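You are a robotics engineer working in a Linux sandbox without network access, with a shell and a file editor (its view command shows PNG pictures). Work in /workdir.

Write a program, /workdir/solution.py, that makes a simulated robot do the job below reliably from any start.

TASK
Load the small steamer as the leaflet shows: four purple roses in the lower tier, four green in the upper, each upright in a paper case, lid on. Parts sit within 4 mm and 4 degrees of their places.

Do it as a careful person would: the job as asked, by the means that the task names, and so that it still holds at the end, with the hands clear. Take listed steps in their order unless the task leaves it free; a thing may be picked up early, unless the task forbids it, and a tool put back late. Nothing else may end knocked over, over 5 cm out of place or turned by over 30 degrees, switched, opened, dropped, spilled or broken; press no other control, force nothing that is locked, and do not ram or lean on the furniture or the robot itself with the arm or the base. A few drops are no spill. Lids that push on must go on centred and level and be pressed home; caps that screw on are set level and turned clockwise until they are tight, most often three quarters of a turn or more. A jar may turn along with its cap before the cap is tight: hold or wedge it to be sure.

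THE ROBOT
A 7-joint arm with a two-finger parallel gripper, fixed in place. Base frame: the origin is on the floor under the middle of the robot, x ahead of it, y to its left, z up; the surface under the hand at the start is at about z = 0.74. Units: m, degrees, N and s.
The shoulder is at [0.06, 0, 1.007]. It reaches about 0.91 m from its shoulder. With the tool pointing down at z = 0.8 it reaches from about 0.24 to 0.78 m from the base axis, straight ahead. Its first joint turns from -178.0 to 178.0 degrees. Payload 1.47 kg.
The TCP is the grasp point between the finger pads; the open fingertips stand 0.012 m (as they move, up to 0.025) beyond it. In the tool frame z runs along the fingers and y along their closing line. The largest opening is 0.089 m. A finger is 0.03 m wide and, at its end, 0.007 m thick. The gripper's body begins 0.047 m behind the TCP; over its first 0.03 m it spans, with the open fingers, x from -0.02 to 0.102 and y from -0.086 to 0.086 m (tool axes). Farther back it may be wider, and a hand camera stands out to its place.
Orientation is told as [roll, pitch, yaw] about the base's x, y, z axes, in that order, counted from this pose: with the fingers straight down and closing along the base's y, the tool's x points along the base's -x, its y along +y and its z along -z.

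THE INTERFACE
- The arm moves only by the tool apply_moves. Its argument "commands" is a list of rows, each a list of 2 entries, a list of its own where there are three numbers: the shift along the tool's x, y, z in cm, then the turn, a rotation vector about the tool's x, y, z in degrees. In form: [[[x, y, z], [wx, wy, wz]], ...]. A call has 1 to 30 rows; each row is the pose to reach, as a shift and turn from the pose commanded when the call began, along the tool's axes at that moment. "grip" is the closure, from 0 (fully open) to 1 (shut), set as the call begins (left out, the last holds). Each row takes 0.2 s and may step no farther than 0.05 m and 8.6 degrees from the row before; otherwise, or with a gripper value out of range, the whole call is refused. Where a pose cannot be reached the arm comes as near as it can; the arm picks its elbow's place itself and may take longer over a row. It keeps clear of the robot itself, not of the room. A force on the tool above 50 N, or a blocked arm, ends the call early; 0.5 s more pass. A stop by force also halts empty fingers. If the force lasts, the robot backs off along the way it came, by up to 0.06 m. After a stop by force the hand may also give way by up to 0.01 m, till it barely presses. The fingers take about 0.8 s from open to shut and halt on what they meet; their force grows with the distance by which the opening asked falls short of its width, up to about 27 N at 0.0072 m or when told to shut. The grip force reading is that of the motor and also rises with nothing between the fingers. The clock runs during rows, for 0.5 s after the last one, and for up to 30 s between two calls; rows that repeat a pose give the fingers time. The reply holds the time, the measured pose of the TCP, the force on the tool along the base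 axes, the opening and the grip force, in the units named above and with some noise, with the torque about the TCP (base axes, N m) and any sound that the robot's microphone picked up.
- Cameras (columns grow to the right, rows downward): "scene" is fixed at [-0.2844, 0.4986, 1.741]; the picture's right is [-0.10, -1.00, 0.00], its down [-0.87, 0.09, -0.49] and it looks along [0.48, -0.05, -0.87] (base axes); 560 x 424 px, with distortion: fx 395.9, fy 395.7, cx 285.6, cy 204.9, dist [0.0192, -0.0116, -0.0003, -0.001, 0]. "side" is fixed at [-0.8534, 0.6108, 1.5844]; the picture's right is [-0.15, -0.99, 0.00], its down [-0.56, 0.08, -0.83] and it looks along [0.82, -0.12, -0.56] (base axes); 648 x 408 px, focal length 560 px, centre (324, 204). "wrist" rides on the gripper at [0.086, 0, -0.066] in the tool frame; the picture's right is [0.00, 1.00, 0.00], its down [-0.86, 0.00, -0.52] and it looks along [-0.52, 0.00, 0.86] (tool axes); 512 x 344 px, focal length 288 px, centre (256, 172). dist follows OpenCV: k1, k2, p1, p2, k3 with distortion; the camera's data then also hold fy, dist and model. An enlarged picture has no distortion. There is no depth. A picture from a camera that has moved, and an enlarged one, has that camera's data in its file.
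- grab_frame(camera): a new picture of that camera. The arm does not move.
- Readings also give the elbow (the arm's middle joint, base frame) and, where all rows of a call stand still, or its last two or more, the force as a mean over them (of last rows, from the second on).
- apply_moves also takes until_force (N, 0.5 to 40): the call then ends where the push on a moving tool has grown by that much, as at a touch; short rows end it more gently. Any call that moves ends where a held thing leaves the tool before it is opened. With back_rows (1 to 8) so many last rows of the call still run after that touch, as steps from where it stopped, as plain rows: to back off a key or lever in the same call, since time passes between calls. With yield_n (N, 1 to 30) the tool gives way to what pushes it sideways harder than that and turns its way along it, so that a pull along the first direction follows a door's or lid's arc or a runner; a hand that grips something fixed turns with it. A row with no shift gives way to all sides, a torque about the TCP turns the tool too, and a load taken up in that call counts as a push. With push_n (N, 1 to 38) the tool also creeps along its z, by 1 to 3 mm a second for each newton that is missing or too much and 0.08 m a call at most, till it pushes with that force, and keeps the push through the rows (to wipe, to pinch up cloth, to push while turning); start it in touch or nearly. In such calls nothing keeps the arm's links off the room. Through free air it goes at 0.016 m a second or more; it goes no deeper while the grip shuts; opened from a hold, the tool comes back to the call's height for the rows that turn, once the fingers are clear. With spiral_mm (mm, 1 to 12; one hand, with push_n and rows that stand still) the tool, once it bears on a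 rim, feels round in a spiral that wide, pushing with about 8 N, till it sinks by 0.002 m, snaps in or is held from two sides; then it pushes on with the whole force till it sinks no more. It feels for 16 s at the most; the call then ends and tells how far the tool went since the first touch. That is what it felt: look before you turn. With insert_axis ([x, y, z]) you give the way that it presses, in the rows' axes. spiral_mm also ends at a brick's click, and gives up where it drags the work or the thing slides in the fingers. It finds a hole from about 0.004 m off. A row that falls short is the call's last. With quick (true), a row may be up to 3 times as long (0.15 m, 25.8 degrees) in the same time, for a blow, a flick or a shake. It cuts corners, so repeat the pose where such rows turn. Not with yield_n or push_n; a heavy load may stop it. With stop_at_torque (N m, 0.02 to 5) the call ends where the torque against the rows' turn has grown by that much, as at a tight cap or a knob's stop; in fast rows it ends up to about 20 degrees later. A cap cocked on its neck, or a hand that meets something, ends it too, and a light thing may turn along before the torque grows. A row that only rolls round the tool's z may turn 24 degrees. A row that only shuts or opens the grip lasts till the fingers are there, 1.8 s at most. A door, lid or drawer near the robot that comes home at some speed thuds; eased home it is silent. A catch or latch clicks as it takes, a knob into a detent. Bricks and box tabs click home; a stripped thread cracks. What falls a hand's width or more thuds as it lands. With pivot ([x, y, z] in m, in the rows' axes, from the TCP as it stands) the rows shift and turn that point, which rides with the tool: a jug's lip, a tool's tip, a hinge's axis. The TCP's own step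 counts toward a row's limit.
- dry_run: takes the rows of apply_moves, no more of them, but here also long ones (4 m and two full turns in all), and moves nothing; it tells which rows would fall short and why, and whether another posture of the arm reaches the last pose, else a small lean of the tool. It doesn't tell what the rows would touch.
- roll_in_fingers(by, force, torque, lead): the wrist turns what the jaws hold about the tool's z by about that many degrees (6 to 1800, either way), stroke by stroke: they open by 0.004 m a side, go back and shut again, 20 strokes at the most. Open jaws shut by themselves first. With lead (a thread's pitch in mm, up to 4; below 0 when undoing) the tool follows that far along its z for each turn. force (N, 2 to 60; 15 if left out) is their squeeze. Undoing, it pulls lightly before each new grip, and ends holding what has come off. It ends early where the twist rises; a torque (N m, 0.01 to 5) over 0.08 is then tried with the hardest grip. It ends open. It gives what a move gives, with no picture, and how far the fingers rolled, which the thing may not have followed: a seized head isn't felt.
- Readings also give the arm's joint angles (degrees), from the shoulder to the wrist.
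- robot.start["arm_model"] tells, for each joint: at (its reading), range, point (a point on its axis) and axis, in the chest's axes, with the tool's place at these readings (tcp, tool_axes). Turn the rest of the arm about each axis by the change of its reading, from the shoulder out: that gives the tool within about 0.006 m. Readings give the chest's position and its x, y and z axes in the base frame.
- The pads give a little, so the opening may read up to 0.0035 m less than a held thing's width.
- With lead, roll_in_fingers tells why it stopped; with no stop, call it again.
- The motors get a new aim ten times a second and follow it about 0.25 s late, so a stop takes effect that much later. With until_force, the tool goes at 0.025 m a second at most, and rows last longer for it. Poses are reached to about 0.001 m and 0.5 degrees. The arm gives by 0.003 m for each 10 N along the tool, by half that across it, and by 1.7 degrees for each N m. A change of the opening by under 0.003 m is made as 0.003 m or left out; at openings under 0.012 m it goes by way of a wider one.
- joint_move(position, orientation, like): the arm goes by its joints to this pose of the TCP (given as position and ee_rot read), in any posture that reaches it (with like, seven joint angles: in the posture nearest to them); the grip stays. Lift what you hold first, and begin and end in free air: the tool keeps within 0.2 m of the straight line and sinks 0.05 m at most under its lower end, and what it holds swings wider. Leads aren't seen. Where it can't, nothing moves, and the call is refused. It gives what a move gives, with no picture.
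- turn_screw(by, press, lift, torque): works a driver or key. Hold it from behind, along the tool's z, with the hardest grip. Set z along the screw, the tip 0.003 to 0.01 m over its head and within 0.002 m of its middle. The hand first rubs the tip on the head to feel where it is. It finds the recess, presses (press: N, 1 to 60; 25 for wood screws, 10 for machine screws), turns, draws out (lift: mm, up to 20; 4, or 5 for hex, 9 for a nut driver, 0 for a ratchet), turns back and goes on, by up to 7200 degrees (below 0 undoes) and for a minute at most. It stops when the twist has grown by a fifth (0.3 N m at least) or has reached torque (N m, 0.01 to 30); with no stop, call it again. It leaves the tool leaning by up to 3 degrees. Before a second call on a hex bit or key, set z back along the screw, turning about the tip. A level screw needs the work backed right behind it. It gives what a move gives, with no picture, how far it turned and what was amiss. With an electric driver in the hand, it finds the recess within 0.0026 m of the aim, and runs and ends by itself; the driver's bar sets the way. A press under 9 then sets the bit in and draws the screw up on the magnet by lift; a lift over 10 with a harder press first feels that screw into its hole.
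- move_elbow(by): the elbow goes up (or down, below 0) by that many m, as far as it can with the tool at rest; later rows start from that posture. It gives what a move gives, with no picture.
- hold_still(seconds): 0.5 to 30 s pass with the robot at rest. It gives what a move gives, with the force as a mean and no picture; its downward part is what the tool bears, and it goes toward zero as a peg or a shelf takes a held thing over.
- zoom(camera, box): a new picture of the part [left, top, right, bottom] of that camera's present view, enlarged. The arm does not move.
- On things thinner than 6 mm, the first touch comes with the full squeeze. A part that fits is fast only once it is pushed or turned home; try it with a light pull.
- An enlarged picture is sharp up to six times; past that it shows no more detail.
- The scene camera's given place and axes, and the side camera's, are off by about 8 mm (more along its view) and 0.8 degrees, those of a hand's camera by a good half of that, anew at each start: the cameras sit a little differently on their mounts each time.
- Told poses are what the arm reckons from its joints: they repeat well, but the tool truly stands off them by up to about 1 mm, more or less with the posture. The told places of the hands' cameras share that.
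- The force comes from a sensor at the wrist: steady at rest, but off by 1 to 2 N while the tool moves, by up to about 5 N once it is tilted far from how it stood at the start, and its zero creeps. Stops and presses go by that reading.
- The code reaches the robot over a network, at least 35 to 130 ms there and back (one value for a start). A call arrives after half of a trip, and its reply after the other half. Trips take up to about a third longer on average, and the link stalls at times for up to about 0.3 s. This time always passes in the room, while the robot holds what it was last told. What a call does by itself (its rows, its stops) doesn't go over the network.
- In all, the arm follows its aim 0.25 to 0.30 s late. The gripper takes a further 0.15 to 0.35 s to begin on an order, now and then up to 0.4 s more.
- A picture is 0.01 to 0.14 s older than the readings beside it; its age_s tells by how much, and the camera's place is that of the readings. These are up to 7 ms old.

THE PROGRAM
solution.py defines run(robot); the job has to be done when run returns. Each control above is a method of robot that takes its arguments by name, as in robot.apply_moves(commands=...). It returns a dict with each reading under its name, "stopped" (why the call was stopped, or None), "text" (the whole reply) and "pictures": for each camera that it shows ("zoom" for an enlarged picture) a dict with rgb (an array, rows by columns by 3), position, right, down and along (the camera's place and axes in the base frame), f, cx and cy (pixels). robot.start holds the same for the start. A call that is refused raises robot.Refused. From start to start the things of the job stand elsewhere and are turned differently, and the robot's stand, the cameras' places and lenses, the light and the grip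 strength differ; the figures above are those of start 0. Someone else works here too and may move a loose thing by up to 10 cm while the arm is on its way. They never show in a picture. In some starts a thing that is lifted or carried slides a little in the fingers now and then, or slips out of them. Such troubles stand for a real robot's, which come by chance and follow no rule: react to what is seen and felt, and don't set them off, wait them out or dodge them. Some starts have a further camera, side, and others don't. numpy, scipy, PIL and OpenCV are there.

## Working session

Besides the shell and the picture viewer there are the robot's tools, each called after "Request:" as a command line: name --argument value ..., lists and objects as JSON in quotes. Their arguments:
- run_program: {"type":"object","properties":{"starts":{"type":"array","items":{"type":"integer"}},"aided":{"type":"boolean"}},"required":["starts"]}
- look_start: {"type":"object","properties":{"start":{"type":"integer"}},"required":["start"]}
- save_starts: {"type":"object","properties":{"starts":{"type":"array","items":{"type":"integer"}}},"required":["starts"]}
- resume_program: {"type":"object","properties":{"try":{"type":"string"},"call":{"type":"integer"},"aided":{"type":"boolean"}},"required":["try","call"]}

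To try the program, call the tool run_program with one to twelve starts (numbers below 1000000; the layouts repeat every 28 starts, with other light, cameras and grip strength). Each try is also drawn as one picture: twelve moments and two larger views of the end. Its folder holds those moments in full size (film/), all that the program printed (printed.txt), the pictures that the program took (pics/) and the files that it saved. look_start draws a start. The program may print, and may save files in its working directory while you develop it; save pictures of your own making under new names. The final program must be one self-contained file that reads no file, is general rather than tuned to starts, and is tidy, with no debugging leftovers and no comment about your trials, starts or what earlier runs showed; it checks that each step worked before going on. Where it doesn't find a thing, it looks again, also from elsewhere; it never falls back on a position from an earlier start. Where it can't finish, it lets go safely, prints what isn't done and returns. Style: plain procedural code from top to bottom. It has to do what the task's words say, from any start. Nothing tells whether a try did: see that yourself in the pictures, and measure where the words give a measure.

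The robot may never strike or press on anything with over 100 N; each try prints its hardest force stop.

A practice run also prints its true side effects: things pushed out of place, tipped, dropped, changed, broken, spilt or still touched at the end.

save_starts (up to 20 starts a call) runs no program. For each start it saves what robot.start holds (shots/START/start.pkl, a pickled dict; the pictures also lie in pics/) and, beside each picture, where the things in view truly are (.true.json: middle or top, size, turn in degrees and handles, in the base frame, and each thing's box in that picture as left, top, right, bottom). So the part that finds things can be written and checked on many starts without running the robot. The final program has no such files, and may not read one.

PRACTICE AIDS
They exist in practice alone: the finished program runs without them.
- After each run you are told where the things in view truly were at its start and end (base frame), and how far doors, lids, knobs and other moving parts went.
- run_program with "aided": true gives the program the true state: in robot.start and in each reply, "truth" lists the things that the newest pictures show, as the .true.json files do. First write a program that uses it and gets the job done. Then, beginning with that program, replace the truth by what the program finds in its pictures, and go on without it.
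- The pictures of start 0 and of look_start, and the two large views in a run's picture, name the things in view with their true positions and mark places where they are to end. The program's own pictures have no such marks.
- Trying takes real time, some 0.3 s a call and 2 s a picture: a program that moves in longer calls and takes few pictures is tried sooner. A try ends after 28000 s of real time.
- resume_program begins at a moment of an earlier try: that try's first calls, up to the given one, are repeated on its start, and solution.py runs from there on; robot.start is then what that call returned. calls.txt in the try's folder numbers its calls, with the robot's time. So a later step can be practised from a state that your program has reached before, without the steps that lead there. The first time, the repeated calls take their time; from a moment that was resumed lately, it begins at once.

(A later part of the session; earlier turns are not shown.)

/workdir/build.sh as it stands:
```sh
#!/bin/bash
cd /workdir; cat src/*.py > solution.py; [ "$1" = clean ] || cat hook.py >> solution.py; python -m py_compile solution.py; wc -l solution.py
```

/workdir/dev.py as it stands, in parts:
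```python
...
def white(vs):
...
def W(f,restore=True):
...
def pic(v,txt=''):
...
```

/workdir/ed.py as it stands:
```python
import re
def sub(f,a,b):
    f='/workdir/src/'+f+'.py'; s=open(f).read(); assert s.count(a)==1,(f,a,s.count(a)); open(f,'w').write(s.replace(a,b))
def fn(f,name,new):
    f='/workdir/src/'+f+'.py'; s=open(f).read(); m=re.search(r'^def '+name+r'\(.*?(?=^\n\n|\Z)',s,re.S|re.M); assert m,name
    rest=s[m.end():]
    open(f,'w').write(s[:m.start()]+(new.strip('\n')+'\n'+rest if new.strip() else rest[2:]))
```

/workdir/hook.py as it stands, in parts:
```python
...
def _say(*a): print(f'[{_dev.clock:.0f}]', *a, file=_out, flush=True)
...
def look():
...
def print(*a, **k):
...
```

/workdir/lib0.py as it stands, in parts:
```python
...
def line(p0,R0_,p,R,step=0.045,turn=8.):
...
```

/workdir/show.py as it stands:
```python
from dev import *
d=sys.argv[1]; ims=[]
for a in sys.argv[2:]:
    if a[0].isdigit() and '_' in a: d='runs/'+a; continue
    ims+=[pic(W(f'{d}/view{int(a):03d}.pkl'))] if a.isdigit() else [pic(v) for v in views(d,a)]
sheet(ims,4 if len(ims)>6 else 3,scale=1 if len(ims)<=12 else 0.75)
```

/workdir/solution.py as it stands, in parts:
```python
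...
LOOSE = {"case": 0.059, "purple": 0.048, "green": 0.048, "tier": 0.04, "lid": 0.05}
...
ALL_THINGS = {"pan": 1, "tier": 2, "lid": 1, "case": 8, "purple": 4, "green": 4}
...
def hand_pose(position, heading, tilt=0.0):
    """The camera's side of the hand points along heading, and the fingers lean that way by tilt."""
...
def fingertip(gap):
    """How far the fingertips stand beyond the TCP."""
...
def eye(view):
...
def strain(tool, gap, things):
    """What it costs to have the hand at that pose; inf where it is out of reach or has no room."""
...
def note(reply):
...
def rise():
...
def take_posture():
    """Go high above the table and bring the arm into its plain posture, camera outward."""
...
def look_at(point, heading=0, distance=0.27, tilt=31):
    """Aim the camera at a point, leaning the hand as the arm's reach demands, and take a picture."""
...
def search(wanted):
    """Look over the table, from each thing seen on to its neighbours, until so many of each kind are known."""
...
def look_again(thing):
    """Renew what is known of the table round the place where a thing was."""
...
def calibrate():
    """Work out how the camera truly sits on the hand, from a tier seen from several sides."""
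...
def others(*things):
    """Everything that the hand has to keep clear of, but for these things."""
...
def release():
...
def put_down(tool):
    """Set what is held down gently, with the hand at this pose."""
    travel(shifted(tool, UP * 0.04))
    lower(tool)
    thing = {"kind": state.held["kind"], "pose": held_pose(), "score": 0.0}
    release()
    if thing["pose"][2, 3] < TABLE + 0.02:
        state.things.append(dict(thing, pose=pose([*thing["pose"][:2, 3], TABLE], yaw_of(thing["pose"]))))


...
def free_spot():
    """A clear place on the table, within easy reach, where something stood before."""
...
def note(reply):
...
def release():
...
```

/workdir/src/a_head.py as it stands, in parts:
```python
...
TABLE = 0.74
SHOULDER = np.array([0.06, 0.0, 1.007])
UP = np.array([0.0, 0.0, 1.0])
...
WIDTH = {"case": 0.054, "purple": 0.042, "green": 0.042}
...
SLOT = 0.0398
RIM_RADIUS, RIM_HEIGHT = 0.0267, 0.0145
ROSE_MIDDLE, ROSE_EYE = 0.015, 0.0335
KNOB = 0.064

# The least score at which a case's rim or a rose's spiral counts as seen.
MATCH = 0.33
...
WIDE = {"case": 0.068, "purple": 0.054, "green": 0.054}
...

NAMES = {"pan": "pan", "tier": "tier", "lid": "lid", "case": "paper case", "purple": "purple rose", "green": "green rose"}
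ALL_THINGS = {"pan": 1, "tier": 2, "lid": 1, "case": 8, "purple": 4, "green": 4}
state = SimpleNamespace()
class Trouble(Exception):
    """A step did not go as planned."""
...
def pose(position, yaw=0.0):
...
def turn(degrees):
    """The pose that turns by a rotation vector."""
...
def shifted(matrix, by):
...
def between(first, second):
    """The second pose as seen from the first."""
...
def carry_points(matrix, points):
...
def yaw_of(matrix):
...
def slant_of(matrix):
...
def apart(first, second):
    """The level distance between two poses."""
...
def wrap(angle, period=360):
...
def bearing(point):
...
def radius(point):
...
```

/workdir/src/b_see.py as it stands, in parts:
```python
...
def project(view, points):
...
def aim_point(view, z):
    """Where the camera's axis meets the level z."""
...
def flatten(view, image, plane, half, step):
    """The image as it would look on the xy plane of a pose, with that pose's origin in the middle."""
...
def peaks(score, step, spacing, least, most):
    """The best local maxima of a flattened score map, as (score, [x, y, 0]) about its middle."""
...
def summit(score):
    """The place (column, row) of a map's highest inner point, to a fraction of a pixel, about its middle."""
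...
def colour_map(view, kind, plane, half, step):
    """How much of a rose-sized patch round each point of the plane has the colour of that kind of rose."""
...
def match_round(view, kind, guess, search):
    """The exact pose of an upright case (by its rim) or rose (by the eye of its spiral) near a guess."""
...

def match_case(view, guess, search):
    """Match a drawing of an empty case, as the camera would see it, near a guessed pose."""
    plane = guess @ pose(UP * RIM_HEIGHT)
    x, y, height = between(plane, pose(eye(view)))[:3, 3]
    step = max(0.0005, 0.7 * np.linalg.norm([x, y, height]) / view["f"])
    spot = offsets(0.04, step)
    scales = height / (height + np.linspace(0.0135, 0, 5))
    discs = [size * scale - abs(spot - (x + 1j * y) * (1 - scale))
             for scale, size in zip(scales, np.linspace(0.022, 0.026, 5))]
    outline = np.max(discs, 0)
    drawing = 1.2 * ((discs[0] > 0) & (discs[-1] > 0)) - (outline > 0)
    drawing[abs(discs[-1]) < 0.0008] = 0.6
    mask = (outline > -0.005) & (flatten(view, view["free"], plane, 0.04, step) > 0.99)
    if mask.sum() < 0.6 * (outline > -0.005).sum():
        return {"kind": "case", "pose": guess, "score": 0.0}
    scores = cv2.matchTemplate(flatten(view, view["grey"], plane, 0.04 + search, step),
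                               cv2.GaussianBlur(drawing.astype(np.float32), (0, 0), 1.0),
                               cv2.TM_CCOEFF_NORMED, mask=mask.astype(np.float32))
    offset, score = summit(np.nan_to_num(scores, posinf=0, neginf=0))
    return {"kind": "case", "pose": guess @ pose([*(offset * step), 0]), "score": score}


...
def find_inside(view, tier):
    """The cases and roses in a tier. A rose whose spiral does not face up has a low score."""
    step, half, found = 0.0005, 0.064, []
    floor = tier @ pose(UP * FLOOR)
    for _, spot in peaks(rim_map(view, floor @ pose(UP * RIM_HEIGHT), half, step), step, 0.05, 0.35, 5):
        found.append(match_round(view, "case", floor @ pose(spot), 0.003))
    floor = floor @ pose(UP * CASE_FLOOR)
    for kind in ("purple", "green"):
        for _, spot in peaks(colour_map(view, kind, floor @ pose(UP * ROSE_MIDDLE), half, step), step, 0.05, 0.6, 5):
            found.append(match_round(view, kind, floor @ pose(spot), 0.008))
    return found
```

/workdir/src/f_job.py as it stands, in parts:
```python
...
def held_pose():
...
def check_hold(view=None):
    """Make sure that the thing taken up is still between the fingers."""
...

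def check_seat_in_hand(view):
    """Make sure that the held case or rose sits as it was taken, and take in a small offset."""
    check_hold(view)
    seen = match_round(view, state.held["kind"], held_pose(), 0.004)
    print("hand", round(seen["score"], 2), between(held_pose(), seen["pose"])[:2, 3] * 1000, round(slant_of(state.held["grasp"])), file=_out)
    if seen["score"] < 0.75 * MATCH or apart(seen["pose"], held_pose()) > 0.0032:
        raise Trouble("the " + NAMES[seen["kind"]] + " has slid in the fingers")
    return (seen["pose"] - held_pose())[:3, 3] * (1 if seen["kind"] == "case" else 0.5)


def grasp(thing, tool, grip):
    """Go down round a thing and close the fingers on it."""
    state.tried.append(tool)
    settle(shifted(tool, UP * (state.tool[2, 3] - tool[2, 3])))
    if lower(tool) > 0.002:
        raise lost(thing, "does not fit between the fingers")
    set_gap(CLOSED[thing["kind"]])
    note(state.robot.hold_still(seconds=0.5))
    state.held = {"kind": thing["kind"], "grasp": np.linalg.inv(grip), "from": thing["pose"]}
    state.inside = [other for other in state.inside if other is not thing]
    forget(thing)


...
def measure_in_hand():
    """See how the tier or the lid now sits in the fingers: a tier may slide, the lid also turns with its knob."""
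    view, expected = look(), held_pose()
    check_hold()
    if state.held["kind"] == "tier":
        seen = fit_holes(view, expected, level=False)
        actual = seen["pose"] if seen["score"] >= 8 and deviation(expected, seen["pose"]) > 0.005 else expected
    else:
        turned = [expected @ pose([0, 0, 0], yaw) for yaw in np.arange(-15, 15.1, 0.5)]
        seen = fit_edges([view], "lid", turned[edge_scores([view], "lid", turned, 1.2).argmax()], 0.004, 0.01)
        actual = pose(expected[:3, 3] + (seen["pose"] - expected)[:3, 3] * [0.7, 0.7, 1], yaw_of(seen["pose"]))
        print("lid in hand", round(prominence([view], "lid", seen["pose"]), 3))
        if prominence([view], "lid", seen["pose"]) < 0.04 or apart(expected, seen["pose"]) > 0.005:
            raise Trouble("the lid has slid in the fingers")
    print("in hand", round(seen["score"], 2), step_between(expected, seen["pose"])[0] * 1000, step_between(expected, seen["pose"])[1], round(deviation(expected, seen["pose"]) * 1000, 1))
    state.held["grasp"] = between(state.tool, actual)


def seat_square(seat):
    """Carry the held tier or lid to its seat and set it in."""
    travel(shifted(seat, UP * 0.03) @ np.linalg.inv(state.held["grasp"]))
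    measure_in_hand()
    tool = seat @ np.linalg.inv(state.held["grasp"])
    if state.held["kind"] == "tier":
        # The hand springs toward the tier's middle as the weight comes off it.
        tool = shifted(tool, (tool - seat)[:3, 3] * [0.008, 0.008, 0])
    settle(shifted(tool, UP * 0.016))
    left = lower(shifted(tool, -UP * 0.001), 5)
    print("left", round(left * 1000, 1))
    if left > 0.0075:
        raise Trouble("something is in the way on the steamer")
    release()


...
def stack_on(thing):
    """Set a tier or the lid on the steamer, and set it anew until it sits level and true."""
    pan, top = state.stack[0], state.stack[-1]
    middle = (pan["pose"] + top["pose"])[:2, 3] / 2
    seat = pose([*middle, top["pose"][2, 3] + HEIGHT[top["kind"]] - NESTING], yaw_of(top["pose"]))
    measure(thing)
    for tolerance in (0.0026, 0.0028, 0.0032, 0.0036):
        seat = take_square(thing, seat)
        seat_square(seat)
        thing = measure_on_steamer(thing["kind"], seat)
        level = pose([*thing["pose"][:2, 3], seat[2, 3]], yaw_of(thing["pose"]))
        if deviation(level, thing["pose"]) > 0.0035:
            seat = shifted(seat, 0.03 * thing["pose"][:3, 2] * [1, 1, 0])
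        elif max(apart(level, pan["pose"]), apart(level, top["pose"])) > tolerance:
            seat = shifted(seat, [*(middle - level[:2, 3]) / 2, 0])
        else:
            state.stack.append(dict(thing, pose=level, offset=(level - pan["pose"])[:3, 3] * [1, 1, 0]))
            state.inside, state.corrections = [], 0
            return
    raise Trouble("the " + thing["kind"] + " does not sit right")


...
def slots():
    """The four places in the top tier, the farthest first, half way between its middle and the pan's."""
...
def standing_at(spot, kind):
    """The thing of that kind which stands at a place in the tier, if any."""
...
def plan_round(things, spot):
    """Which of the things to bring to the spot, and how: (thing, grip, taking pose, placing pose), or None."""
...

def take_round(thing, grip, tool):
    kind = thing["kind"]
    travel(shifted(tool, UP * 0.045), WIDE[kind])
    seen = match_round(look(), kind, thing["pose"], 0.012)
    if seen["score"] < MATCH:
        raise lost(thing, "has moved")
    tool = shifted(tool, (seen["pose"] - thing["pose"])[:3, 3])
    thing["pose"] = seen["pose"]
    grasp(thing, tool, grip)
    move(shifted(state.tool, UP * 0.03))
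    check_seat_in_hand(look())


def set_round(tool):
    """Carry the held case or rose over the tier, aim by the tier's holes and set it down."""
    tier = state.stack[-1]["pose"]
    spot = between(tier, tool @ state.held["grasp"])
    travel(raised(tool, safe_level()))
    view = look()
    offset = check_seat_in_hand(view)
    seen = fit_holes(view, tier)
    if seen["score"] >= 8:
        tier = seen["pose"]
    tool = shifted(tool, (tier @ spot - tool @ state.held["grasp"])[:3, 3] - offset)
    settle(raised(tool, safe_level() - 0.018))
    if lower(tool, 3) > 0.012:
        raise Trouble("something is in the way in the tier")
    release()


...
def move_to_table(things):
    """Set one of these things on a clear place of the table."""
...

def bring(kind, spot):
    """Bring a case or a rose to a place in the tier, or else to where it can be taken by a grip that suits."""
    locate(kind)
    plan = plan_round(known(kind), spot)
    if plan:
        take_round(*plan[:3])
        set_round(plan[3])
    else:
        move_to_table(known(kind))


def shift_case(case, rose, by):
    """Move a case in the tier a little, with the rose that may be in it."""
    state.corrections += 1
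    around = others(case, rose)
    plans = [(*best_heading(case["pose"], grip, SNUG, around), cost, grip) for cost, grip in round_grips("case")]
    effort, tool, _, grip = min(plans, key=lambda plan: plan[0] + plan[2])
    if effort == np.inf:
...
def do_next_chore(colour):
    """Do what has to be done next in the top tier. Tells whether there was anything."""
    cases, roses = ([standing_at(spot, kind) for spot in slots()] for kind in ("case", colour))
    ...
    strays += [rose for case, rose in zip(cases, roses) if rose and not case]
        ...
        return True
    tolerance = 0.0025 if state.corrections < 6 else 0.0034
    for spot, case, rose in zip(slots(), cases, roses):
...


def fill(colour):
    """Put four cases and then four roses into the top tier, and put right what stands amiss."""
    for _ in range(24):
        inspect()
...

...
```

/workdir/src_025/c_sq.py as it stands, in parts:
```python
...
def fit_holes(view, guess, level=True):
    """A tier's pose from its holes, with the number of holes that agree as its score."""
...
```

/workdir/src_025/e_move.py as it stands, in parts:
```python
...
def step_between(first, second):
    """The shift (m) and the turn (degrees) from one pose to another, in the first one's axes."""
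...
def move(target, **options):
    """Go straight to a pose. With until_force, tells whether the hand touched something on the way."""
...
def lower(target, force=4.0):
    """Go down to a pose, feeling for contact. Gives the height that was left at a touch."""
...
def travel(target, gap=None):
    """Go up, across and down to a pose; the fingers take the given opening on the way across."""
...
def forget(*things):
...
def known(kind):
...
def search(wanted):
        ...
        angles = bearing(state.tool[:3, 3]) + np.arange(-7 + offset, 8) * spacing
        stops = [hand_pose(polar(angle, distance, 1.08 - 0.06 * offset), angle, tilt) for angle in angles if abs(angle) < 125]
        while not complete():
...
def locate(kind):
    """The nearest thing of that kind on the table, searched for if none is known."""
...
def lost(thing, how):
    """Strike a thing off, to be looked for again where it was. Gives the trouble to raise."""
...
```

```bash
cd /workdir; ls runs/027_start49 | grep -v view; python grips.py 'runs/027*' | grep -E "runs|the" | cut -c1-200; grep -B8 "does not get to its goal" runs/027_start49/log.txt | cut -c1-230; grep -B4 "does not fit" runs/027_start49/log.txt | cut -c1-260
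```

```text
calls.txt
film
film.png
log.txt
pics
printed.txt
solution.py
runs/027_start26
runs/027_start28
  [151] 54.5/15.9 54.5/16.0 h 0.57 [0.12 0.3 ] 20 54.5/15.8 52.1/8.6 h 0.6 [-4. -0.05] 20 as slid in the fingers
runs/027_start29
  [274] 54.0/15.8 54.0/15.2 h 0.58 [ 0.2 -0.39] 15 54.0/15.9 50.1/0.1! ase is not in the hand
  [844] 38.0/2.4 38.0/2.2 h 0.55 [ 1.2 -1.37] 10 38.0/2.0 38.0/1.8 h 0.51 [ 3.17 -0.6 ] 10 as slid in the fingers
  [1018] 37.6/2.5 37.2/2.1 h 0.42 [ 1.14 -1.54] 0 37.2/2.1 37.2/1.3 h 0.38 [ 3.61 -1.92] 0 as slid in the fingers
runs/027_start30
  [205] 49.6/0.0 49.6/0.1 ase is not in the hand
  [370] 38.4/2.2 42.0/1.7! ose is not in the hand
  [524] 38.0/2.2 38.0/1.8 h 0.49 [0.23 1.47] 10 38.0/2.0 38.0/1.7 h 0.49 [3.12 2.85] 10 as slid in the fingers
  [823] 53.2/10.4 53.2/9.8 h 0.38 [1.36 0.38] 5 49.2/0.1! ase is not in the hand
runs/027_start32
  [404] 38.1/2.4 38.1/1.8 h 0.59 [2.48 1.11] 10 38.1/1.5 38.1/1.5 38.1/1.8 h 0.51 [3.15 1.22] 10 as slid in the fingers
  [455] 37.5/1.9 37.5/1.3 h 0.57 [1.69 0.33] 10 37.5/0.8 37.5/1.6 h 0.51 [3.03 1.16] 10 as slid in the fingers
runs/027_start33
runs/027_start34
  [607] 52.5/6.8 52.5/6.4 h 0.71 [ 0.5 -0.27] 20 49.3/0.0! ase is not in the hand
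  [824] 38.3/1.4 38.0/1.7! 37.7/0.0 ose is not in the hand
  [852] 38.0/2.2 38.0/2.2 h 0.38 [3.56 0.96] 10 as slid in the fingers
runs/027_start35
  [360] 37.7/9.4 38.0/0.0! ose is not in the hand
runs/027_start39
runs/027_start47
runs/027_start49
runs/027_start52
  [392] 38.4/1.6 38.0/1.7 h 0.61 [1.33 0.54] 10 38.0/1.4 38.0/1.1 h 0.61 [3.06 1.14] 10 as slid in the fingers
  [443] 38.4/2.4 38.4/1.2! 38.0/0.8 h 0.58 [ 3.33 -0.47] 15 as slid in the fingers
[75] search/travel/move 21 p [98. -0.] [ 531. 1081.] err [0.9 1.5 1. ] 0.2 gap 0.0888 0.0 F [-0.2, 0.2, 0.0] q [ 83 -12  14 123   5  38  -4]  
[75] VIEW 13 search
[80] search/travel/move 10 p [118.  -0.] [ 530. 1080.] err [-0.4 -0.   0.1] 0.3 gap 0.0888 0.1 F [-0.1, 0.3, -0.2] q [124 -12  -5 123  -2  38   2]  
[80] VIEW 14 search
[85] search/travel/move 8 p [118.   0.] [ 585. 1080.] err [ 26.6 -48.2   0.3] 4.6 gap 0.0888 0.1 F [-0.2, -0.1, 0.0] q [160  -5 -41 117  -6  31   4]  
[86] search/travel/move 6 p [118.   0.] [ 585. 1080.] err [ 26.7 -48.4   0.3] 4.5 gap 0.0888 0.0 F [-0.1, 0.0, 0.1] q [160  -5 -41 117  -6  31   4]  
[87] search/travel/move 6 p [118.   0.] [ 585. 1080.] err [ 26.7 -48.4   0.3] 4.5 gap 0.0888 0.1 F [-0.1, 0.0, 0.1] q [160  -5 -41 117  -6  31   4]  
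[88] search/travel/move 6 p [118.   0.] [ 585. 1080.] err [ 26.7 -48.4   0.3] 4.5 gap 0.0888 0.0 F [-0.1, 0.0, 0.2] q [160  -5 -41 117  -6  31   4]  
[88] Setback: the arm does not get to its goal
[453] fill/do_next_chore/bring/take_round/travel/move 7 p [ 32. -60.] [647. 817.] err [-0.4  0.5 -0.4] 0.2 gap 0.054 0.1 F [-0.3, 0.1, -0.3] q [40 41 -8 86 -5 49 66]  
[453] VIEW 60 fill/do_next_chore/bring/take_round
[454] fill/do_next_chore/bring/take_round/grasp/settle/move 2 p [ 32. -60.] [648. 817.] err [-0.4  0.   0.1] 0.2 gap 0.054 0.0 F [-0.2, 0.2, 0.0] q [40 41 -8 86 -5 49 66]  
[457] fill/do_next_chore/bring/take_round/grasp/lower/move 6 p [ 32. -61.] [648. 778.] err [0.2 0.8 2.9] 0.6 gap 0.054 0.1 F [-0.2, -0.2, 0.7] q [40 45 -8 86 -4 46 67] stopped in row 6: the force on the tool changed by as much as was asked; the commanded pose 
[457] Setback: the purple rose does not fit between the fingers
```

```bash
cd /workdir; cat > acc.py <<'E'
from dev import *
rows=[];T=[]
for d in sorted(sum((glob.glob(a) for a in sys.argv[1:]),[])):
    fs=[(f,pickle.load(open(f,'rb'))) for f in sorted(glob.glob(d+'/view*.pkl'))]
    pan=None; line=[]
    for f,c in fs:
        for t in c['truth'] or []:
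            if 'pan' in t['name']: pan=t
        if not c['where'].startswith('cover/inspect'): continue
        v=W(f); tier=state.stack[-1]; tier['pose']=fit_holes(v,tier['pose'])['pose']; ins=find_inside(v,tier['pose']); z=tier['pose'][2,3]
        tt=[t for t in c['truth'] if 'tier' in t['name'] and abs(t['centre'][2]-0.036-z)<0.01]
        if not tt: continue
        TP=pose([*tt[0]['centre'][:2],z],tt[0]['yaw']); PP=pose([*pan['centre'][:2],z],pan['yaw'])
        B=pose([0,0,0],bearing(TP[:3,3]))[:2,:2].T
        T.append([*B@(tier['pose']-TP)[:2,3]*1000,wrap(yaw_of(tier['pose'])-tt[0]['yaw'],180),*B@(state.stack[0]['pose']-PP)[:2,3]*1000,*B@(TP-PP)[:2,3]*1000])
        worst=0
        for t in c['truth']:
            k=next((k for k in WIDTH if k in t['name']),None)
            if not k or not z+0.01<t['centre'][2]<z+0.05: continue
            P=pose([*t['centre'][:2],z]); m=[x for x in ins if x['kind']==k and apart(x['pose'],P)<0.02]
            if not m: continue
            def err(Q,P): return min(((P-Q@pose([x,y,0]))[:2,3] for x,y in product((SLOT,-SLOT),repeat=2)),key=np.linalg.norm)
            e,ep=err(TP,P),err(PP,P); worst=max(worst,np.linalg.norm(e),np.linalg.norm(ep))
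            rows.append([k!='case',*B@(m[0]['pose']-P)[:2,3]*1000,*B@e*1000,np.linalg.norm(e)*1000,np.linalg.norm(ep)*1000,np.linalg.norm(err(tier['pose'],m[0]['pose']))*1000])
        line.append(f'{worst*1000:.1f}')
    print(d[5:],*line,end=' | ')
A=np.array(rows); T=np.array(T); print()
print('tier meas-truth xy yaw, pan meas-truth, tier-pan',T.mean(0),T.std(0))
for r in (0,1):
    X=A[A[:,0]==r,1:]; print('rose' if r else 'case',len(X),'meas-truth, err xy, |tier|,|pan|,|measured|\n mean',X.mean(0),'std',X.std(0),'\n p90',np.percentile(X[:,4:],90,axis=0),'max',X[:,4:].max(0))
E
python acc.py 'runs/027*'; grep -c shift_case/grasp/set_gap runs/027*/log.txt | tr '\n' ' '; grep -c drag_case runs/027*/log.txt | tr '\n' ' '; grep inside runs/027_start29/log.txt | sed -n '10,12p' | cut -c1-220
```

```text
027_start26 1.6 2.1 | 027_start28 3.4 2.5 2.5 | 027_start29 4.5 2.9 | 027_start30 2.4 3.1 | 027_start32 3.0 3.0 | 027_start33 2.4 3.3 | 027_start34 2.4 3.0 | 027_start35 2.6 2.0 | 027_start39 2.5 2.4 | 027_start47 2.4 3.4 | 027_start49 2.7 2.5 | 027_start52 2.5 1.6 | 
tier meas-truth xy yaw, pan meas-truth, tier-pan [ 0.78  0.32 -0.3   0.48  0.1  -0.07 -0.42] [0.47 0.84 0.36 0.5  0.62 0.85 0.76]
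case 88 meas-truth, err xy, |tier|,|pan|,|measured|
 mean [ 0.87  0.24 -0.17  0.17  1.15  1.5   1.06] std [0.59 0.81 0.87 0.95 0.64 0.76 0.55] 
 p90 [2.13 2.48 1.86] max [2.7  3.28 2.25]
rose 74 meas-truth, err xy, |tier|,|pan|,|measured|
 mean [ 1.11  0.33 -0.47  0.15  1.52  1.59  1.43] std [0.76 1.03 1.2  1.12 0.78 0.8  0.67] 
 p90 [2.43 2.68 2.28] max [4.45 3.43 3.28]
runs/027_start26/log.txt:3 runs/027_start28/log.txt:0 runs/027_start29/log.txt:1 runs/027_start30/log.txt:3 runs/027_start32/log.txt:2 runs/027_start33/log.txt:2 runs/027_start34/log.txt:2 runs/027_start35/log.txt:3 runs/027_start39/log.txt:1 runs/027_start47/log.txt:1 runs/027_start49/log.txt:2 runs/027_start52/log.txt:1 runs/027_start26/log.txt:0 runs/027_start28/log.txt:0 runs/027_start29/log.txt:0 runs/027_start30/log.txt:0 runs/027_start32/log.txt:0 runs/027_start33/log.txt:0 runs/027_start34/log.txt:0 runs/027_start35/log.txt:0 runs/027_start39/log.txt:0 runs/027_start47/log.txt:0 runs/027_start49/log.txt:0 runs/027_start52/log.txt:0 inside c0.54 [-0.   0.5] p0.69 [-1.1 -0.2] | c0.73 [ 0.9 -0.1] p0.72 [ 0.  -0.2] | c0.72 [ 0.3 -2. ] p0.55 [ 1.3 -2.4] | c0.68 [-2.  -1.4] p0.57 [-2.2 -1.3] 8
inside c0.53 [-0.2  0.5] p0.69 [-1.1 -0.2] | c0.75 [0.9 0. ] p0.70 [-1.1 -0.8] | c0.67 [-1.   0.2] p0.59 [-1.4  0.9] | c0.70 [-2.1 -1.2] p0.57 [-2.1 -1.3] 8
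inside c0.61 [-0.2  0.6] p0.70 [-1.1 -0.2] | c0.77 [ 0.9 -0.1] p0.71 [-1.1 -0.8] | c0.70 [-1.   0.2] p0.60 [-0.3 -0. ] | c0.68 [-2.  -1.3] p0.58 [-2.2 -1.1] 8
```

```bash
cd /workdir; cat > land.py <<'E'
from dev import *
rows=[]
for d in sorted(sum((glob.glob(a) for a in sys.argv[1:]),[])):
    fs=[(f,pickle.load(open(f,'rb'))['where']) for f in sorted(glob.glob(d+'/view*.pkl'))]
    log=open(d+'/log.txt').read()
    for (f,w),(f2,w2) in zip(fs,fs[1:]):
        if not(w.endswith('set_round') and 'inspect' in w2): continue
        seg=log[log.index(f'VIEW {int(f[-7:-4])} '):log.index(f'VIEW {int(f2[-7:-4])} ')]
        if 'Setback' in seg: continue
        v=W(f); k=state.held['kind']; H=v['tool']@state.held['grasp']; m=match_round(v,k,H,0.005); off=between(H,m['pose'])[:2,3]
        S=min(slots(),key=lambda s:apart(s,H)); c=standing_at(S,'case'); c0=(c['pose']-S)[:2,3] if c and k!='case' else np.zeros(2)
        tilt=slant_of(state.held['grasp']); nh=fit_holes(v,state.stack[-1]['pose'])['score']; aside=state.held['grasp'][0,3]; R=H[:2,:2].T
        v=W(f2); tier=state.stack[-1]; tier['pose']=fit_holes(v,tier['pose'])['pose']; state.inside=find_inside(v,tier['pose'])
        S=min(slots(),key=lambda s:apart(s,H)); t=standing_at(S,k); c=standing_at(S,'case')
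        if not t or not c: print('missing',f2); continue
        rows.append([k!='case',tilt,nh,*off*1000,*R@((t['pose']-S)[:2,3]-c0/2)*1000,*R@((c['pose']-S)[:2,3]-c0)*1000,apart(t['pose'],c['pose'])*1000,aside*1000])
A=np.array(rows); np.save('v/land.npy',A)
for r in (0,1):
    X=A[A[:,0]==r]; print('rose' if r else 'case',len(X),'holes',np.percentile(X[:,2],[0,10,50]))
    for t in np.unique(X[:,1].round()):
        Y=X[X[:,1].round()==t]; print(' tilt',t,len(Y),'hand',Y[:,3:5].mean(0),Y[:,3:5].std(0),'land',Y[:,5:7].mean(0),Y[:,5:7].std(0),'case moved',Y[:,7:9].mean(0),Y[:,7:9].std(0))
    for ax in (0,1):
        M=np.c_[np.ones(len(X)),X[:,3+ax],X[:,1]/10]; b=np.linalg.lstsq(M,X[:,5+ax],rcond=None)[0]; print(' fit',ax,b,X[:,5+ax].std().round(2),(X[:,5+ax]-M@b).std().round(2))
    print(' rose-case',np.percentile(X[:,9],[50,90,98,100]))
E
python land.py 'runs/027*'
```

```text
case 96 holes [ 1.  8. 13.]
 tilt 5.0 1 hand [1.07 0.56] [0. 0.] land [-0.31 -0.55] [0. 0.] case moved [-0.31 -0.55] [0. 0.]
 tilt 10.0 14 hand [-0.19  0.22] [0.7  0.51] land [ 0.21 -0.37] [0.62 0.67] case moved [ 0.21 -0.37] [0.62 0.67]
 tilt 15.0 53 hand [0.24 0.05] [0.64 0.46] land [-0.28 -0.23] [0.61 0.55] case moved [-0.28 -0.23] [0.61 0.55]
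 tilt 20.0 26 hand [0.02 0.18] [0.44 0.53] land [-0.45 -0.02] [0.63 0.64] case moved [-0.45 -0.02] [0.63 0.64]
 tilt 32.0 2 hand [ 0.37 -0.23] [0.  0.3] land [-0.52  0.11] [0.82 0.26] case moved [-0.52  0.11] [0.82 0.26]
 fit 0 [ 0.41 -0.26 -0.4 ] 0.65 0.61
 fit 1 [-0.5  -0.64  0.24] 0.6 0.5
 rose-case [0. 0. 0. 0.]
rose 96 holes [ 2. 10. 13.]
 tilt 0.0 11 hand [ 1.31 -0.32] [1.02 0.61] land [-0.35  0.01] [0.82 0.79] case moved [-0.13  0.03] [0.2  0.34]
 tilt 5.0 2 hand [ 0.91 -0.5 ] [0.48 0.51] land [-0.14  0.26] [0.22 0.19] case moved [ 0.18 -0.26] [0.05 0.19]
 tilt 10.0 67 hand [ 1.1  -0.01] [1.11 0.8 ] land [-0.39 -0.06] [1.14 1.17] case moved [-0.07  0.01] [0.5  0.67]
 tilt 15.0 8 hand [0.57 0.33] [0.87 0.48] land [ 0.78 -0.12] [1.8  1.35] case moved [ 0.66 -0.11] [1.09 1.08]
 tilt 20.0 6 hand [0.5  0.27] [0.71 0.51] land [-0.42 -0.15] [1.21 1.91] case moved [ 0.01 -0.22] [0.46 1.93]
 tilt 26.0 1 hand [2.82 0.56] [0. 0.] land [-1.71  3.04] [0. 0.] case moved [-0.18  0.54] [0. 0.]
 tilt 50.0 1 hand [1.33 1.19] [0. 0.] land [-1.91 -2.16] [0. 0.] case moved [-0.18  0.52] [0. 0.]
 fit 0 [ 0.11 -0.26 -0.15] 1.23 1.19
 fit 1 [-0.12 -0.64  0.07] 1.25 1.16
 rose-case [1.06 2.11 2.9  3.32]
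```

```bash
cd /workdir; cat > t9.py <<'E'
import glob,pickle,numpy as np
for d in sorted(glob.glob('runs/027*')):
    last={}
    for f in sorted(glob.glob(d+'/view*.pkl')):
        c=pickle.load(open(f,'rb')); T=c['truth'] or []
        for t in T:
            key='pan' if 'pan' in t['name'] else ('tier%.3f'%t['centre'][2] if 'tier' in t['name'] and abs(t['centre'][2]-0.855)<0.035 and c['state']['held'] is None else None)
            if not key: continue
            p=np.array([*t['centre'][:2],t['yaw']/1000])
            if key in last and abs(p-last[key]).max()>0.0005: print(d[5:],f[-7:-4],round(c['clock']),c['where'][-30:],key,((p-last[key])*1000).round())
            last[key]=p
E
python t9.py; sed -n '/^\[201\] in hand/,/seated/p' runs/027_start29/log.txt | cut -c1-210
```

```text
027_start28 062 575 _on/measure_on_steamer/look_at tier0.825 [-1.  0.  0.]
027_start29 035 215 _on/measure_on_steamer/look_at pan [2. 1. 0.]
027_start29 081 651 _on/measure_on_steamer/look_at tier0.825 [-1.  0.  0.]
027_start29 128 1129 _on/measure_on_steamer/look_at tier0.825 [ 0. -1.  0.]
027_start29 128 1129 _on/measure_on_steamer/look_at tier0.886 [ 0. -1.  0.]
027_start32 072 654 _on/measure_on_steamer/look_at tier0.825 [0. 1. 0.]
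027_start32 113 1044 _on/measure_on_steamer/look_at tier0.825 [-1.  0.  0.]
027_start33 114 1055 _on/measure_on_steamer/look_at tier0.886 [-1.  0.  0.]
027_start34 061 550 _on/measure_on_steamer/look_at tier0.825 [0. 0. 1.]
027_start39 105 927 _on/measure_on_steamer/look_at tier0.886 [ 0.  1. -1.]
027_start49 039 244 _on/measure_on_steamer/look_at pan [0. 1. 0.]
027_start49 087 703 _on/measure_on_steamer/look_at tier0.886 [-3. -1.  0.]
027_start49 087 703 _on/measure_on_steamer/look_at tier0.825 [ 0. -1.  0.]
027_start52 121 1101 _on/measure_on_steamer/look_at tier0.886 [ 0.  1. -1.]
[201] in hand 24 [-0.68  0.73 -1.15] [ 0.72  0.03 -0.42] 2.9
[203] stack_lower_tier/stack_on/seat_square/settle/move 5 p [ -2. -82.] [697. 873.] err [-0.7 -0.7  0.2] 0.4 gap 0.0029 25.4 F [0.1, -0.1, -3.3] q [ 1 55 -6 50  5 75 80]  
[204] stack_lower_tier/stack_on/seat_square/settle/move 3 p [ -2. -83.] [698. 873.] err [-0.   0.1  0.1] 0.0 gap 0.0029 25.5 F [0.2, 0.0, -3.1] q [ 1 56 -6 49  5 76 81]  
[206] stack_lower_tier/stack_on/seat_square/lower/move 5 p [ -2. -83.] [697. 858.] err [-0.2  0.3 -0.9] 0.2 gap 0.0029 25.4 F [-1.5, -0.1, -3.7] q [ 1 56 -6 51  5 74 81]  
[207] stack_lower_tier/stack_on/seat_square/lower/move 3 p [ -2. -83.] [698. 857.] err [ 0.2 -0.1  1.4] 0.3 gap 0.0032 25.0 F [-0.7, -0.1, -1.4] q [ 1 56 -6 51  5 74 81]  
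[207] left 0.0
[209] stack_lower_tier/stack_on/seat_square/release/release/set_gap 1 p [ -2. -83.] [699. 855.] err [ 0.7  0.3 -1.7] 0.5 gap 0.04 0.0 F [0.1, -0.1, 0.0] q [ 1 56 -6 52  5 73 81]  
[210] stack_lower_tier/stack_on/seat_square/release/release/rise/move 3 p [ -2. -83.] [699. 862.] err [ 0.1 -0.2  0.8] 0.0 gap 0.04 0.0 F [0.3, 0.1, 0.0] q [ 1 55 -6 51  5 73 81]  
[215] stack_lower_tier/stack_on/measure_on_steamer/look_at/travel/move 18 p [-3. -0.] [593. 928.] err [-0.1  0.6  0.1] 0.4 gap 0.0888 0.0 F [0.3, 0.0, 0.0] q [ -8  12   5 116  -3  29   2]  
[215] VIEW 35 stack_lower_tier/stack_on/measure_on_steamer/look_at
[215] seated tier 42 [ 0.58  1.89 -0.34] [-0.22  0.06 -0.69] world [ 1.94 -0.39] from pan [ 1.94 -0.39]
```

```bash
cd /workdir; cat > seat.py <<'E'
from dev import *
import re
rows=[]
num=lambda s:np.array(re.findall(r'-?\d+\.\d*',s),float)
for d in sorted(sum((glob.glob(a) for a in sys.argv[1:]),[])):
    log=open(d+'/log.txt').read()
    for m in re.finditer(r'VIEW (\d+) \S*measure_in_hand\n\[\d+\] in hand (\d+) (\[.*?\]) (\[.*?\]).*?(?:seated tier \d+ (\[.*?\]) (\[.*?\])|Setback)',log,re.S):
        if not m[5]: continue
        v=W(f'{d}/view{int(m[1]):03d}.pkl'); G=np.linalg.inv(state.held['grasp']); side=np.sign(G[1,3]); hd=np.sign(-G[0,0]*-1)
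        H=v['tool']@state.held['grasp']; out=(H[:2,:2].T@(H[:2,3]-SHOULDER[:2])); out/=np.linalg.norm(out)
        s=np.array([hd,side]); tilt=slant_of(G); r=num(m[4])
        rows.append([tilt,radius(v['tool'][:3,3]),*(out*s),*(num(m[3])[:2]*s),num(m[3])[2],r[0]*side,r[1]*hd,r[2]*hd*side,*(num(m[5])[:2]*s),num(m[6])[2]*hd*side,side*hd])
A=np.array(rows); print('tilt r outx outy | hx hy hz rx ry rz | ex ey eyaw | hand'); print(len(A),A.mean(0),A.std(0),sep='\n')
C=np.corrcoef(A.T); print(C[10:13])
for j in (10,11):
    for cols in ([2,3],[2,3,4,5],[2,3,4,5,7,13]):
        M=np.c_[np.ones(len(A)),A[:,cols]]; b=np.linalg.lstsq(M,A[:,j],rcond=None)[0]; print(j,cols,b,(A[:,j]-M@b).std().round(2))
E
python seat.py 'runs/02[3457]*'
```

```text
tilt r outx outy | hx hy hz rx ry rz | ex ey eyaw | hand
48
[ 4.83  0.59  0.19 -0.63  0.5   1.24 -0.74  0.96  0.42 -0.03  0.17  0.53  0.01  0.  ]
[7.78 0.05 0.32 0.69 0.7  0.5  1.03 0.29 0.32 0.36 0.74 0.88 0.33 1.  ]
[[-0.26  0.21  0.51  0.34  0.04  0.16 -0.02 -0.14  0.03 -0.24  1.    0.53  0.04 -0.07]
 [-0.19  0.6   0.52  0.77  0.01 -0.14 -0.23 -0.08  0.13 -0.05  0.53  1.   -0.03  0.15]
 [ 0.44  0.    0.24 -0.01  0.58 -0.11 -0.09  0.03  0.08  0.77  0.04 -0.03  1.   -0.39]]
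10 [2, 3] [0.09 1.02 0.18] 0.62
10 [2, 3, 4, 5] [-0.24  0.99  0.22 -0.01  0.3 ] 0.61
10 [2, 3, 4, 5, 7, 13] [ 0.03  1.04  0.19  0.08  0.38 -0.46  0.08] 0.59
11 [2, 3] [0.94 0.67 0.87] 0.52
11 [2, 3, 4, 5] [ 0.98  0.66  0.86  0.02 -0.04] 0.52
11 [2, 3, 4, 5, 7, 13] [ 0.83  0.86  0.8   0.11 -0.01 -0.01  0.18] 0.5
```

```bash
cd /workdir; python - <<'E'
from ed import *
sub('f_job','''    if state.held["kind"] == "tier":
        # The hand springs toward the tier's middle as the weight comes off it.
        tool = shifted(tool, (tool - seat)[:3, 3] * [0.008, 0.008, 0])
''','')
sub('f_job','''    left = lower(shifted(tool, -UP * 0.001), 5)
    print("left", round(left * 1000, 1))
    if left > 0.0075:''','''    if lower(shifted(tool, -UP * 0.001), 5) > 0.0075:''')
sub('f_job','(0.0026, 0.0028, 0.0032, 0.0036)','(0.0021, 0.0025, 0.003, 0.0036)')
fn('f_job','check_seat_in_hand','''
def check_seat_in_hand(view):
    """Make sure that the held case or rose sits as it was taken. Gives its shift along the pads."""
    check_hold(view)
    kind, expected = state.held["kind"], held_pose()
    seen = match_round(view, kind, expected, 0.005)
    if seen["score"] < 0.75 * MATCH or apart(seen["pose"], expected) > 0.0042:
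        raise Trouble("the " + NAMES[kind] + " has slid in the fingers")
    # A rose that has sunk a little looks the same as one that has shifted.
    return expected[:3, 0] * between(expected, seen["pose"])[0, 3] * (0.75 if kind == "case" else 0.3)
''')
sub('f_job','tolerance = 0.0025 if state.corrections < 6 else 0.0034','tolerance = np.interp(state.corrections, [5, 10], [0.0019, 0.0034])')
sub('f_job','for _ in range(24):','for _ in range(30):')
sub('e_move','abs(angle) < 125','abs(angle) < 113')
import re
for f in ('e_move','f_job'):
    p=f'src/{f}.py'; s=open(p).read(); s=re.sub(r'^ +print\("(measure|hover|in hand|lid in hand|lid on|seated)".*\n','',s,flags=re.M); open(p,'w').write(s)
fn('a_head','slant_of','')
sub('f_job','''    state.inside = [other for other in state.inside if other is not thing]
    forget(thing)''','''    state.inside = [other for other in state.inside if other is not thing]
    forget(*(other for other in state.things if apart(other["pose"], thing["pose"]) < 0.015))''')
fn('f_job','take_round','''
def take_round(thing, grip, tool):
    kind = thing["kind"]
    travel(shifted(tool, UP * 0.045), WIDE[kind])
    view = look()
    seen, case = (match_round(view, sought, thing["pose"], 0.012) for sought in (kind, "case"))
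    if seen["score"] < MATCH:
        raise lost(thing, "has moved")
    if kind != "case" and case["score"] > 0.42:
        state.things += [case] if case["pose"][2, 3] == TABLE else []
        raise Trouble("the " + NAMES[kind] + " stands in a paper case")
    tool = shifted(tool, (seen["pose"] - thing["pose"])[:3, 3])
    thing["pose"] = seen["pose"]
    grasp(thing, tool, grip)
    move(shifted(state.tool, UP * 0.03))
    check_seat_in_hand(look())
''')
fn('f_job','bring','''
def bring(kind, spot):
    """Bring a case or a rose to a place in the tier, or else do what makes that possible.

    A rose that has fallen into a case on the table goes in with that case, in place of an empty one.
    """
    locate(kind)
    filled = [case for case, rose in product(known("case"), state.things)
              if rose["kind"] in COLOURS and apart(case["pose"], rose["pose"]) < 0.015]
    things = filled if filled and kind == "case" else known(kind)
    plan = plan_round(things, spot)
    if plan:
        take_round(*plan[:3])
        set_round(plan[3])
    else:
        move_to_table([standing_at(spot, "case")] if filled and kind != "case" else things)
''')
sub('a_head','NAMES = {','COLOURS = ("purple", "green")\nNAMES = {')
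sub('b_see','for kind in ("purple", "green"):','for kind in COLOURS:')
E
cat >> hook.py <<'E'
def _mm(a): return (np.asarray(a) * 1000).round(1)
def slant_of(m): return np.degrees(np.arccos(min(1.0, abs(m[2, 2]))))
_csih = check_seat_in_hand
def check_seat_in_hand(view):
    s = match_round(view, state.held['kind'], held_pose(), 0.005)
    print('hand', round(s['score'], 2), _mm(between(held_pose(), s['pose'])[:2, 3]), round(slant_of(state.held['grasp'])), file=_out)
    return _csih(view)
_mos = measure_on_steamer
def measure_on_steamer(kind, seat):
    s = _mos(kind, seat)
    _say('seated', kind, round(s['score'], 2), _mm(step_between(seat, s['pose'])[0]), step_between(seat, s['pose'])[1], 'from pan', _mm((s['pose'] - state.stack[0]['pose'])[:2, 3]))
    return s
E
echo 'def slant_of(m): return np.degrees(np.arccos(min(1.0, abs(m[2, 2]))))' >> dev.py; grep -n "print(" src/*.py; python show.py runs/026_start3 1 026_start8 1 2
```

```text
src/f_job.py:417:            print("Setback:", trouble)
src/f_job.py:432:    print("Not done: " + ", ".join(step[0] for step in steps) if steps else "The steamer is loaded.")
```

View /workdir/v/t.png

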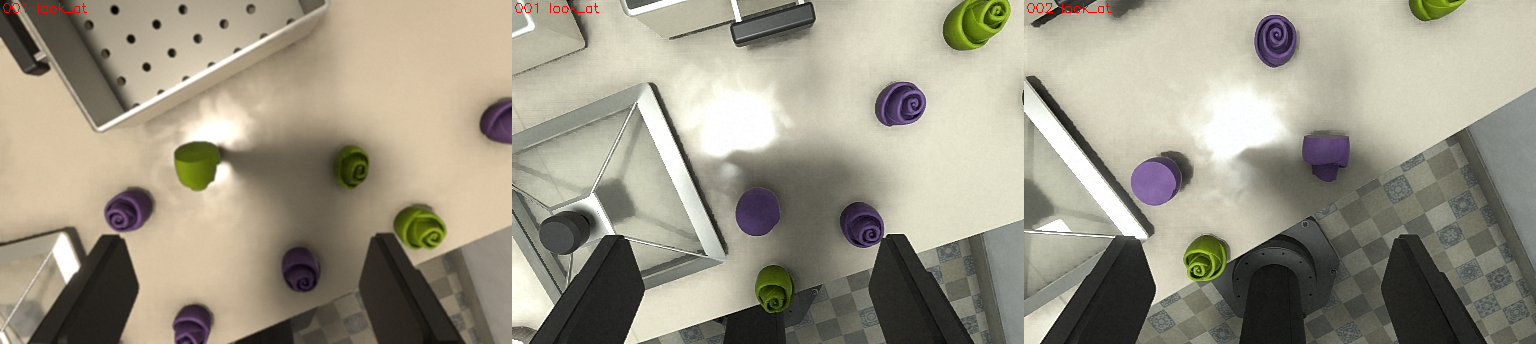

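```bash
cd /workdir; python - <<'E'
from ed import *
sub('a_head','ROSE_MIDDLE, ROSE_EYE = 0.015, 0.0335\n','ROSE_MIDDLE, ROSE_EYE = 0.015, 0.0335\nROSE_PARTS = ((0.019, 0.0, 0.023), (0.0115, 0.023, 0.036))  # body and bud: radius, from height, to height\n')
sub('b_see','def match_case(view, guess, search):','''def match_rose(view, kind, guess):
    """A rose near a guessed pose. One that has fallen over is known by its outline and has a slope.

    Its pose then has its x toward the bud.
    """
    upright = match_round(view, kind, guess, 0.008)
    step, plane, place = 0.001, guess @ pose(UP * 0.02), guess[:3, 3]
    patch = flatten(view, view[kind], plane, 0.045, step)
    circle = np.array([[np.cos(angle), np.sin(angle), 0] for angle in np.arange(0, 6.28, 0.3)])
    fits = []
    for slope, yaw in [(0, 0), (180, bearing(place) + 180), *product((90, 112), range(0, 360, 10))]:
        lying = pose(place + UP * 0.019, yaw) @ turn([0, slope, 0]) @ pose(-UP * 0.018)
        drawing = np.zeros_like(view["free"])
        for size, *ends in ROSE_PARTS:
            corners = project(view, carry_points(lying, np.vstack([circle * size + UP * end for end in ends])))
            cv2.fillConvexPoly(drawing, cv2.convexHull(np.int32(corners * 16)), 1, shift=4)
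        offset, score = summit(cv2.matchTemplate(patch, flatten(view, drawing, plane, 0.035, step), cv2.TM_CCOEFF_NORMED))
        fits.append({"kind": kind, "pose": pose(carry_points(guess, [*(offset * step), 0]), yaw), "score": score, "slope": slope})
    fallen = max(fits[1:], key=lambda fit: fit["score"])
    upright["dbg"] = fallen["dbg"] = (upright["score"], fits[0]["score"], fallen["score"], fallen["slope"], yaw_of(fallen["pose"]))
    return fallen if fallen["score"] > 0.85 and upright["score"] < MATCH else upright


def match_case(view, guess, search):''')
E
cat > t9.py <<'E'
from dev import *
ims=[]
for d,n in (('runs/026_start3',1),('runs/026_start8',1),('runs/026_start8',2),('runs/026_start8',3)):
    v=W(f'{d}/view{n:03d}.pkl'); white([v]); im=pic(v)
    for kind in COLOURS:
        plane=pose(aim_point(v,TABLE+ROSE_MIDDLE))
        for s,spot in peaks(colour_map(v,kind,plane,0.4,0.002),0.002,0.05,0.55,14):
            t0=time.time(); r=match_rose(v,kind,plane@pose(spot-UP*ROSE_MIDDLE)); print(d[-6:],n,kind,round(s,2),np.array(r['dbg']),'slope' in r,round(time.time()-t0,2))
E
python t9.py
```

```text
start3 1 purple 0.91 [  0.31   0.92   0.92 112.   140.  ] True 0.07
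start3 1 purple 0.89 [ 0.57  0.84  0.86 90.   90.  ] False 0.07
start3 1 purple 0.77 [  0.41   0.75   0.79 112.   -20.  ] False 0.07
start3 1 purple 0.63 [ 0.21  0.89  0.95 90.   70.  ] True 0.07
start3 1 green 0.89 [  0.2    0.92   0.91 112.   -80.  ] True 0.07
start3 1 green 0.83 [  0.61   0.76   0.82  90.   -70.  ] False 0.07
start3 1 green 0.73 [  0.52   0.74   0.76 112.    20.  ] False 0.07
start8 1 purple 0.95 [   0.15    0.98    0.94  180.   -153.76] True 0.07
start8 1 purple 0.9 [  0.67   0.88   0.87  90.   -40.  ] False 0.07
start8 1 purple 0.86 [  0.56   0.85   0.86 112.   160.  ] False 0.07
start8 1 green 0.93 [  0.54   0.91   0.9  112.    60.  ] False 0.06
start8 1 green 0.91 [  0.53   0.89   0.92  90.   -20.  ] False 0.06
start8 2 purple 0.96 [  0.11   0.96   0.92 112.   -40.  ] True 0.07
start8 2 purple 0.87 [   0.09    0.89    0.94   90.   -170.  ] True 0.07
start8 2 purple 0.81 [  0.67   0.86   0.84  90.   -60.  ] False 0.07
start8 2 green 0.95 [  0.64   0.92   0.9  112.    30.  ] False 0.07
start8 3 purple 0.94 [  0.57   0.91   0.89  90.   170.  ] False 0.06
start8 3 purple 0.84 [ 0.67  0.82  0.84 90.   90.  ] False 0.06
start8 3 purple 0.77 [   0.04    0.97    0.98  180.   -170.73] True 0.07
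start8 3 green 0.91 [  0.62   0.92   0.89 112.    10.  ] False 0.07
start8 3 green 0.9 [   0.64    0.87    0.89  112.   -170.  ] False 0.08
```

```bash
cd /workdir; python - <<'E'
from ed import *
sub('f_job','def bring(kind, spot):','''def plan_turning(rose):
    """How to take a fallen rose by its body and set it on the table with its bud turned up.

    Where the hand cannot turn that far, the rose is laid down with its bud toward the robot.
    Gives the grip and the hand's poses for taking and for placing.
    """
    kind, spot, around = rose["kind"], free_spot()[:3, 3], others(rose)
    body = carry_points(pose(UP * 0.019) @ turn([0, rose["slope"], 0]), UP * -0.0065)
    plans = [(np.inf,)]
    for way, tilt, depth in product((1, -1), range(-30, 51, 10), (0.007, 0.002)):
        grip = hand_pose(body, 90 - 90 * way, tilt) @ pose([0, 0, depth - fingertip(WIDTH[kind])])
        effort = strain(rose["pose"] @ grip, WIDE[kind], around) + 0.004 / depth
        for angle, yaw in product((0, 70, 80), range(-180, 180, 15)):
            if effort < np.inf and -30 <= tilt + way * angle <= 50:
                tool = pose(spot + UP * 0.016, bearing(spot) + yaw) @ turn([0, -angle, 0]) @ pose(-body) @ grip
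                cost = effort + strain(tool, LOOSE[kind], around) - angle / 4 - (0 if angle else abs(yaw) / 30)
                plans.append((cost, grip, rose["pose"] @ grip, tool))
    cost, *plan = min(plans, key=lambda plan: plan[0])
    if cost == np.inf:
        raise lost(rose, "lies where the hand has no room")
    return plan


def stand_up(rose):
    """Take a close look at a rose that seems to have fallen over, and turn it toward upright."""
    rose.update(match_rose(look_at(rose["pose"][:3, 3] + UP * 0.02, distance=0.2), rose["kind"], rose["pose"]))
    if rose["score"] < MATCH:
        raise lost(rose, "has moved")
    if rose["slope"]:
        grip, taking, placing = plan_turning(rose)
        travel(shifted(taking, UP * 0.045), WIDE[rose["kind"]])
        grasp(rose, taking, grip)
        move(shifted(state.tool, UP * 0.03))
        check_hold()
        look_again(put_down(placing))


def bring(kind, spot):''')
sub('f_job','''    thing = {"kind": state.held["kind"], "pose": held_pose(), "score": 0.0}
    release()
    if thing["pose"][2, 3] < TABLE + 0.02:
        state.things.append(dict(thing, pose=pose([*thing["pose"][:2, 3], TABLE], yaw_of(thing["pose"]))))
''','''    place = held_pose()
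    thing = {"kind": state.held["kind"], "pose": pose([*place[:2, 3], TABLE], yaw_of(place)), "score": 0.0}
    release()
    if place[2, 3] < TABLE + 0.04:
        state.things.append(thing)
    return thing
''')
sub('b_see','''    upright = match_round(view, kind, guess, 0.008)
''','''    upright = dict(match_round(view, kind, guess, 0.008), slope=0)
''')
E
cat > x2.py <<'E'


def tip_over(rose, yaw, upside=False):
    """test mischief: lay a rose on its side"""
    rose["slope"] = 0; P = rose["pose"][:3, 3]; best = (np.inf,)
    for h in range(-150, 151, 15):
        grip = hand_pose(UP * 0.014, 0, 45) @ pose([0, 0, 0.001 - fingertip(0.042)]); R = pose(P, bearing(P) + h)
        best = min(best, (strain(R @ grip, 0.054, others(rose)) + h * 1e-6, R), key=lambda b: b[0])
    if best[0] == np.inf: return False
    R = best[1]; opts = []
    for h in range(-150, 151, 15):
        tool = hand_pose(P + UP * 0.022, bearing(P) + h, -30) @ pose([0, 0, 0.001 - fingertip(0.042)])
        if strain(tool, 0.054, others(rose)) < 6: opts.append(tool)
    if not opts: return False
    rose["pose"] = R; travel(shifted(R @ grip, UP * 0.045), 0.054); grasp(rose, R @ grip, grip); move(shifted(state.tool, UP * 0.03))
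    put_down(opts[yaw % len(opts)]); return True
def run(robot):
    vars(state).update(robot=robot, mount=np.eye(4), held=None, things=[], stack=[], inside=[], seen=[], shades=[], doubts=[], tried=[])
    note(robot.start); take_posture(); calibrate(); search(ALL_THINGS)
    for k, rose in enumerate(known("purple") + known("green")):
        try:
            P = rose["pose"][:3, 3].copy()
            if radius(P) < 0.68 and tip_over(rose, 3 * k): look_at(P + UP * 0.02, distance=0.2); look_at(P + UP * 0.02, 40, distance=0.3)
        except Trouble as e: print(e); state.held = None; rise()
E
./build.sh; cat x2.py >> solution.py
```

```text
1400 solution.py
```

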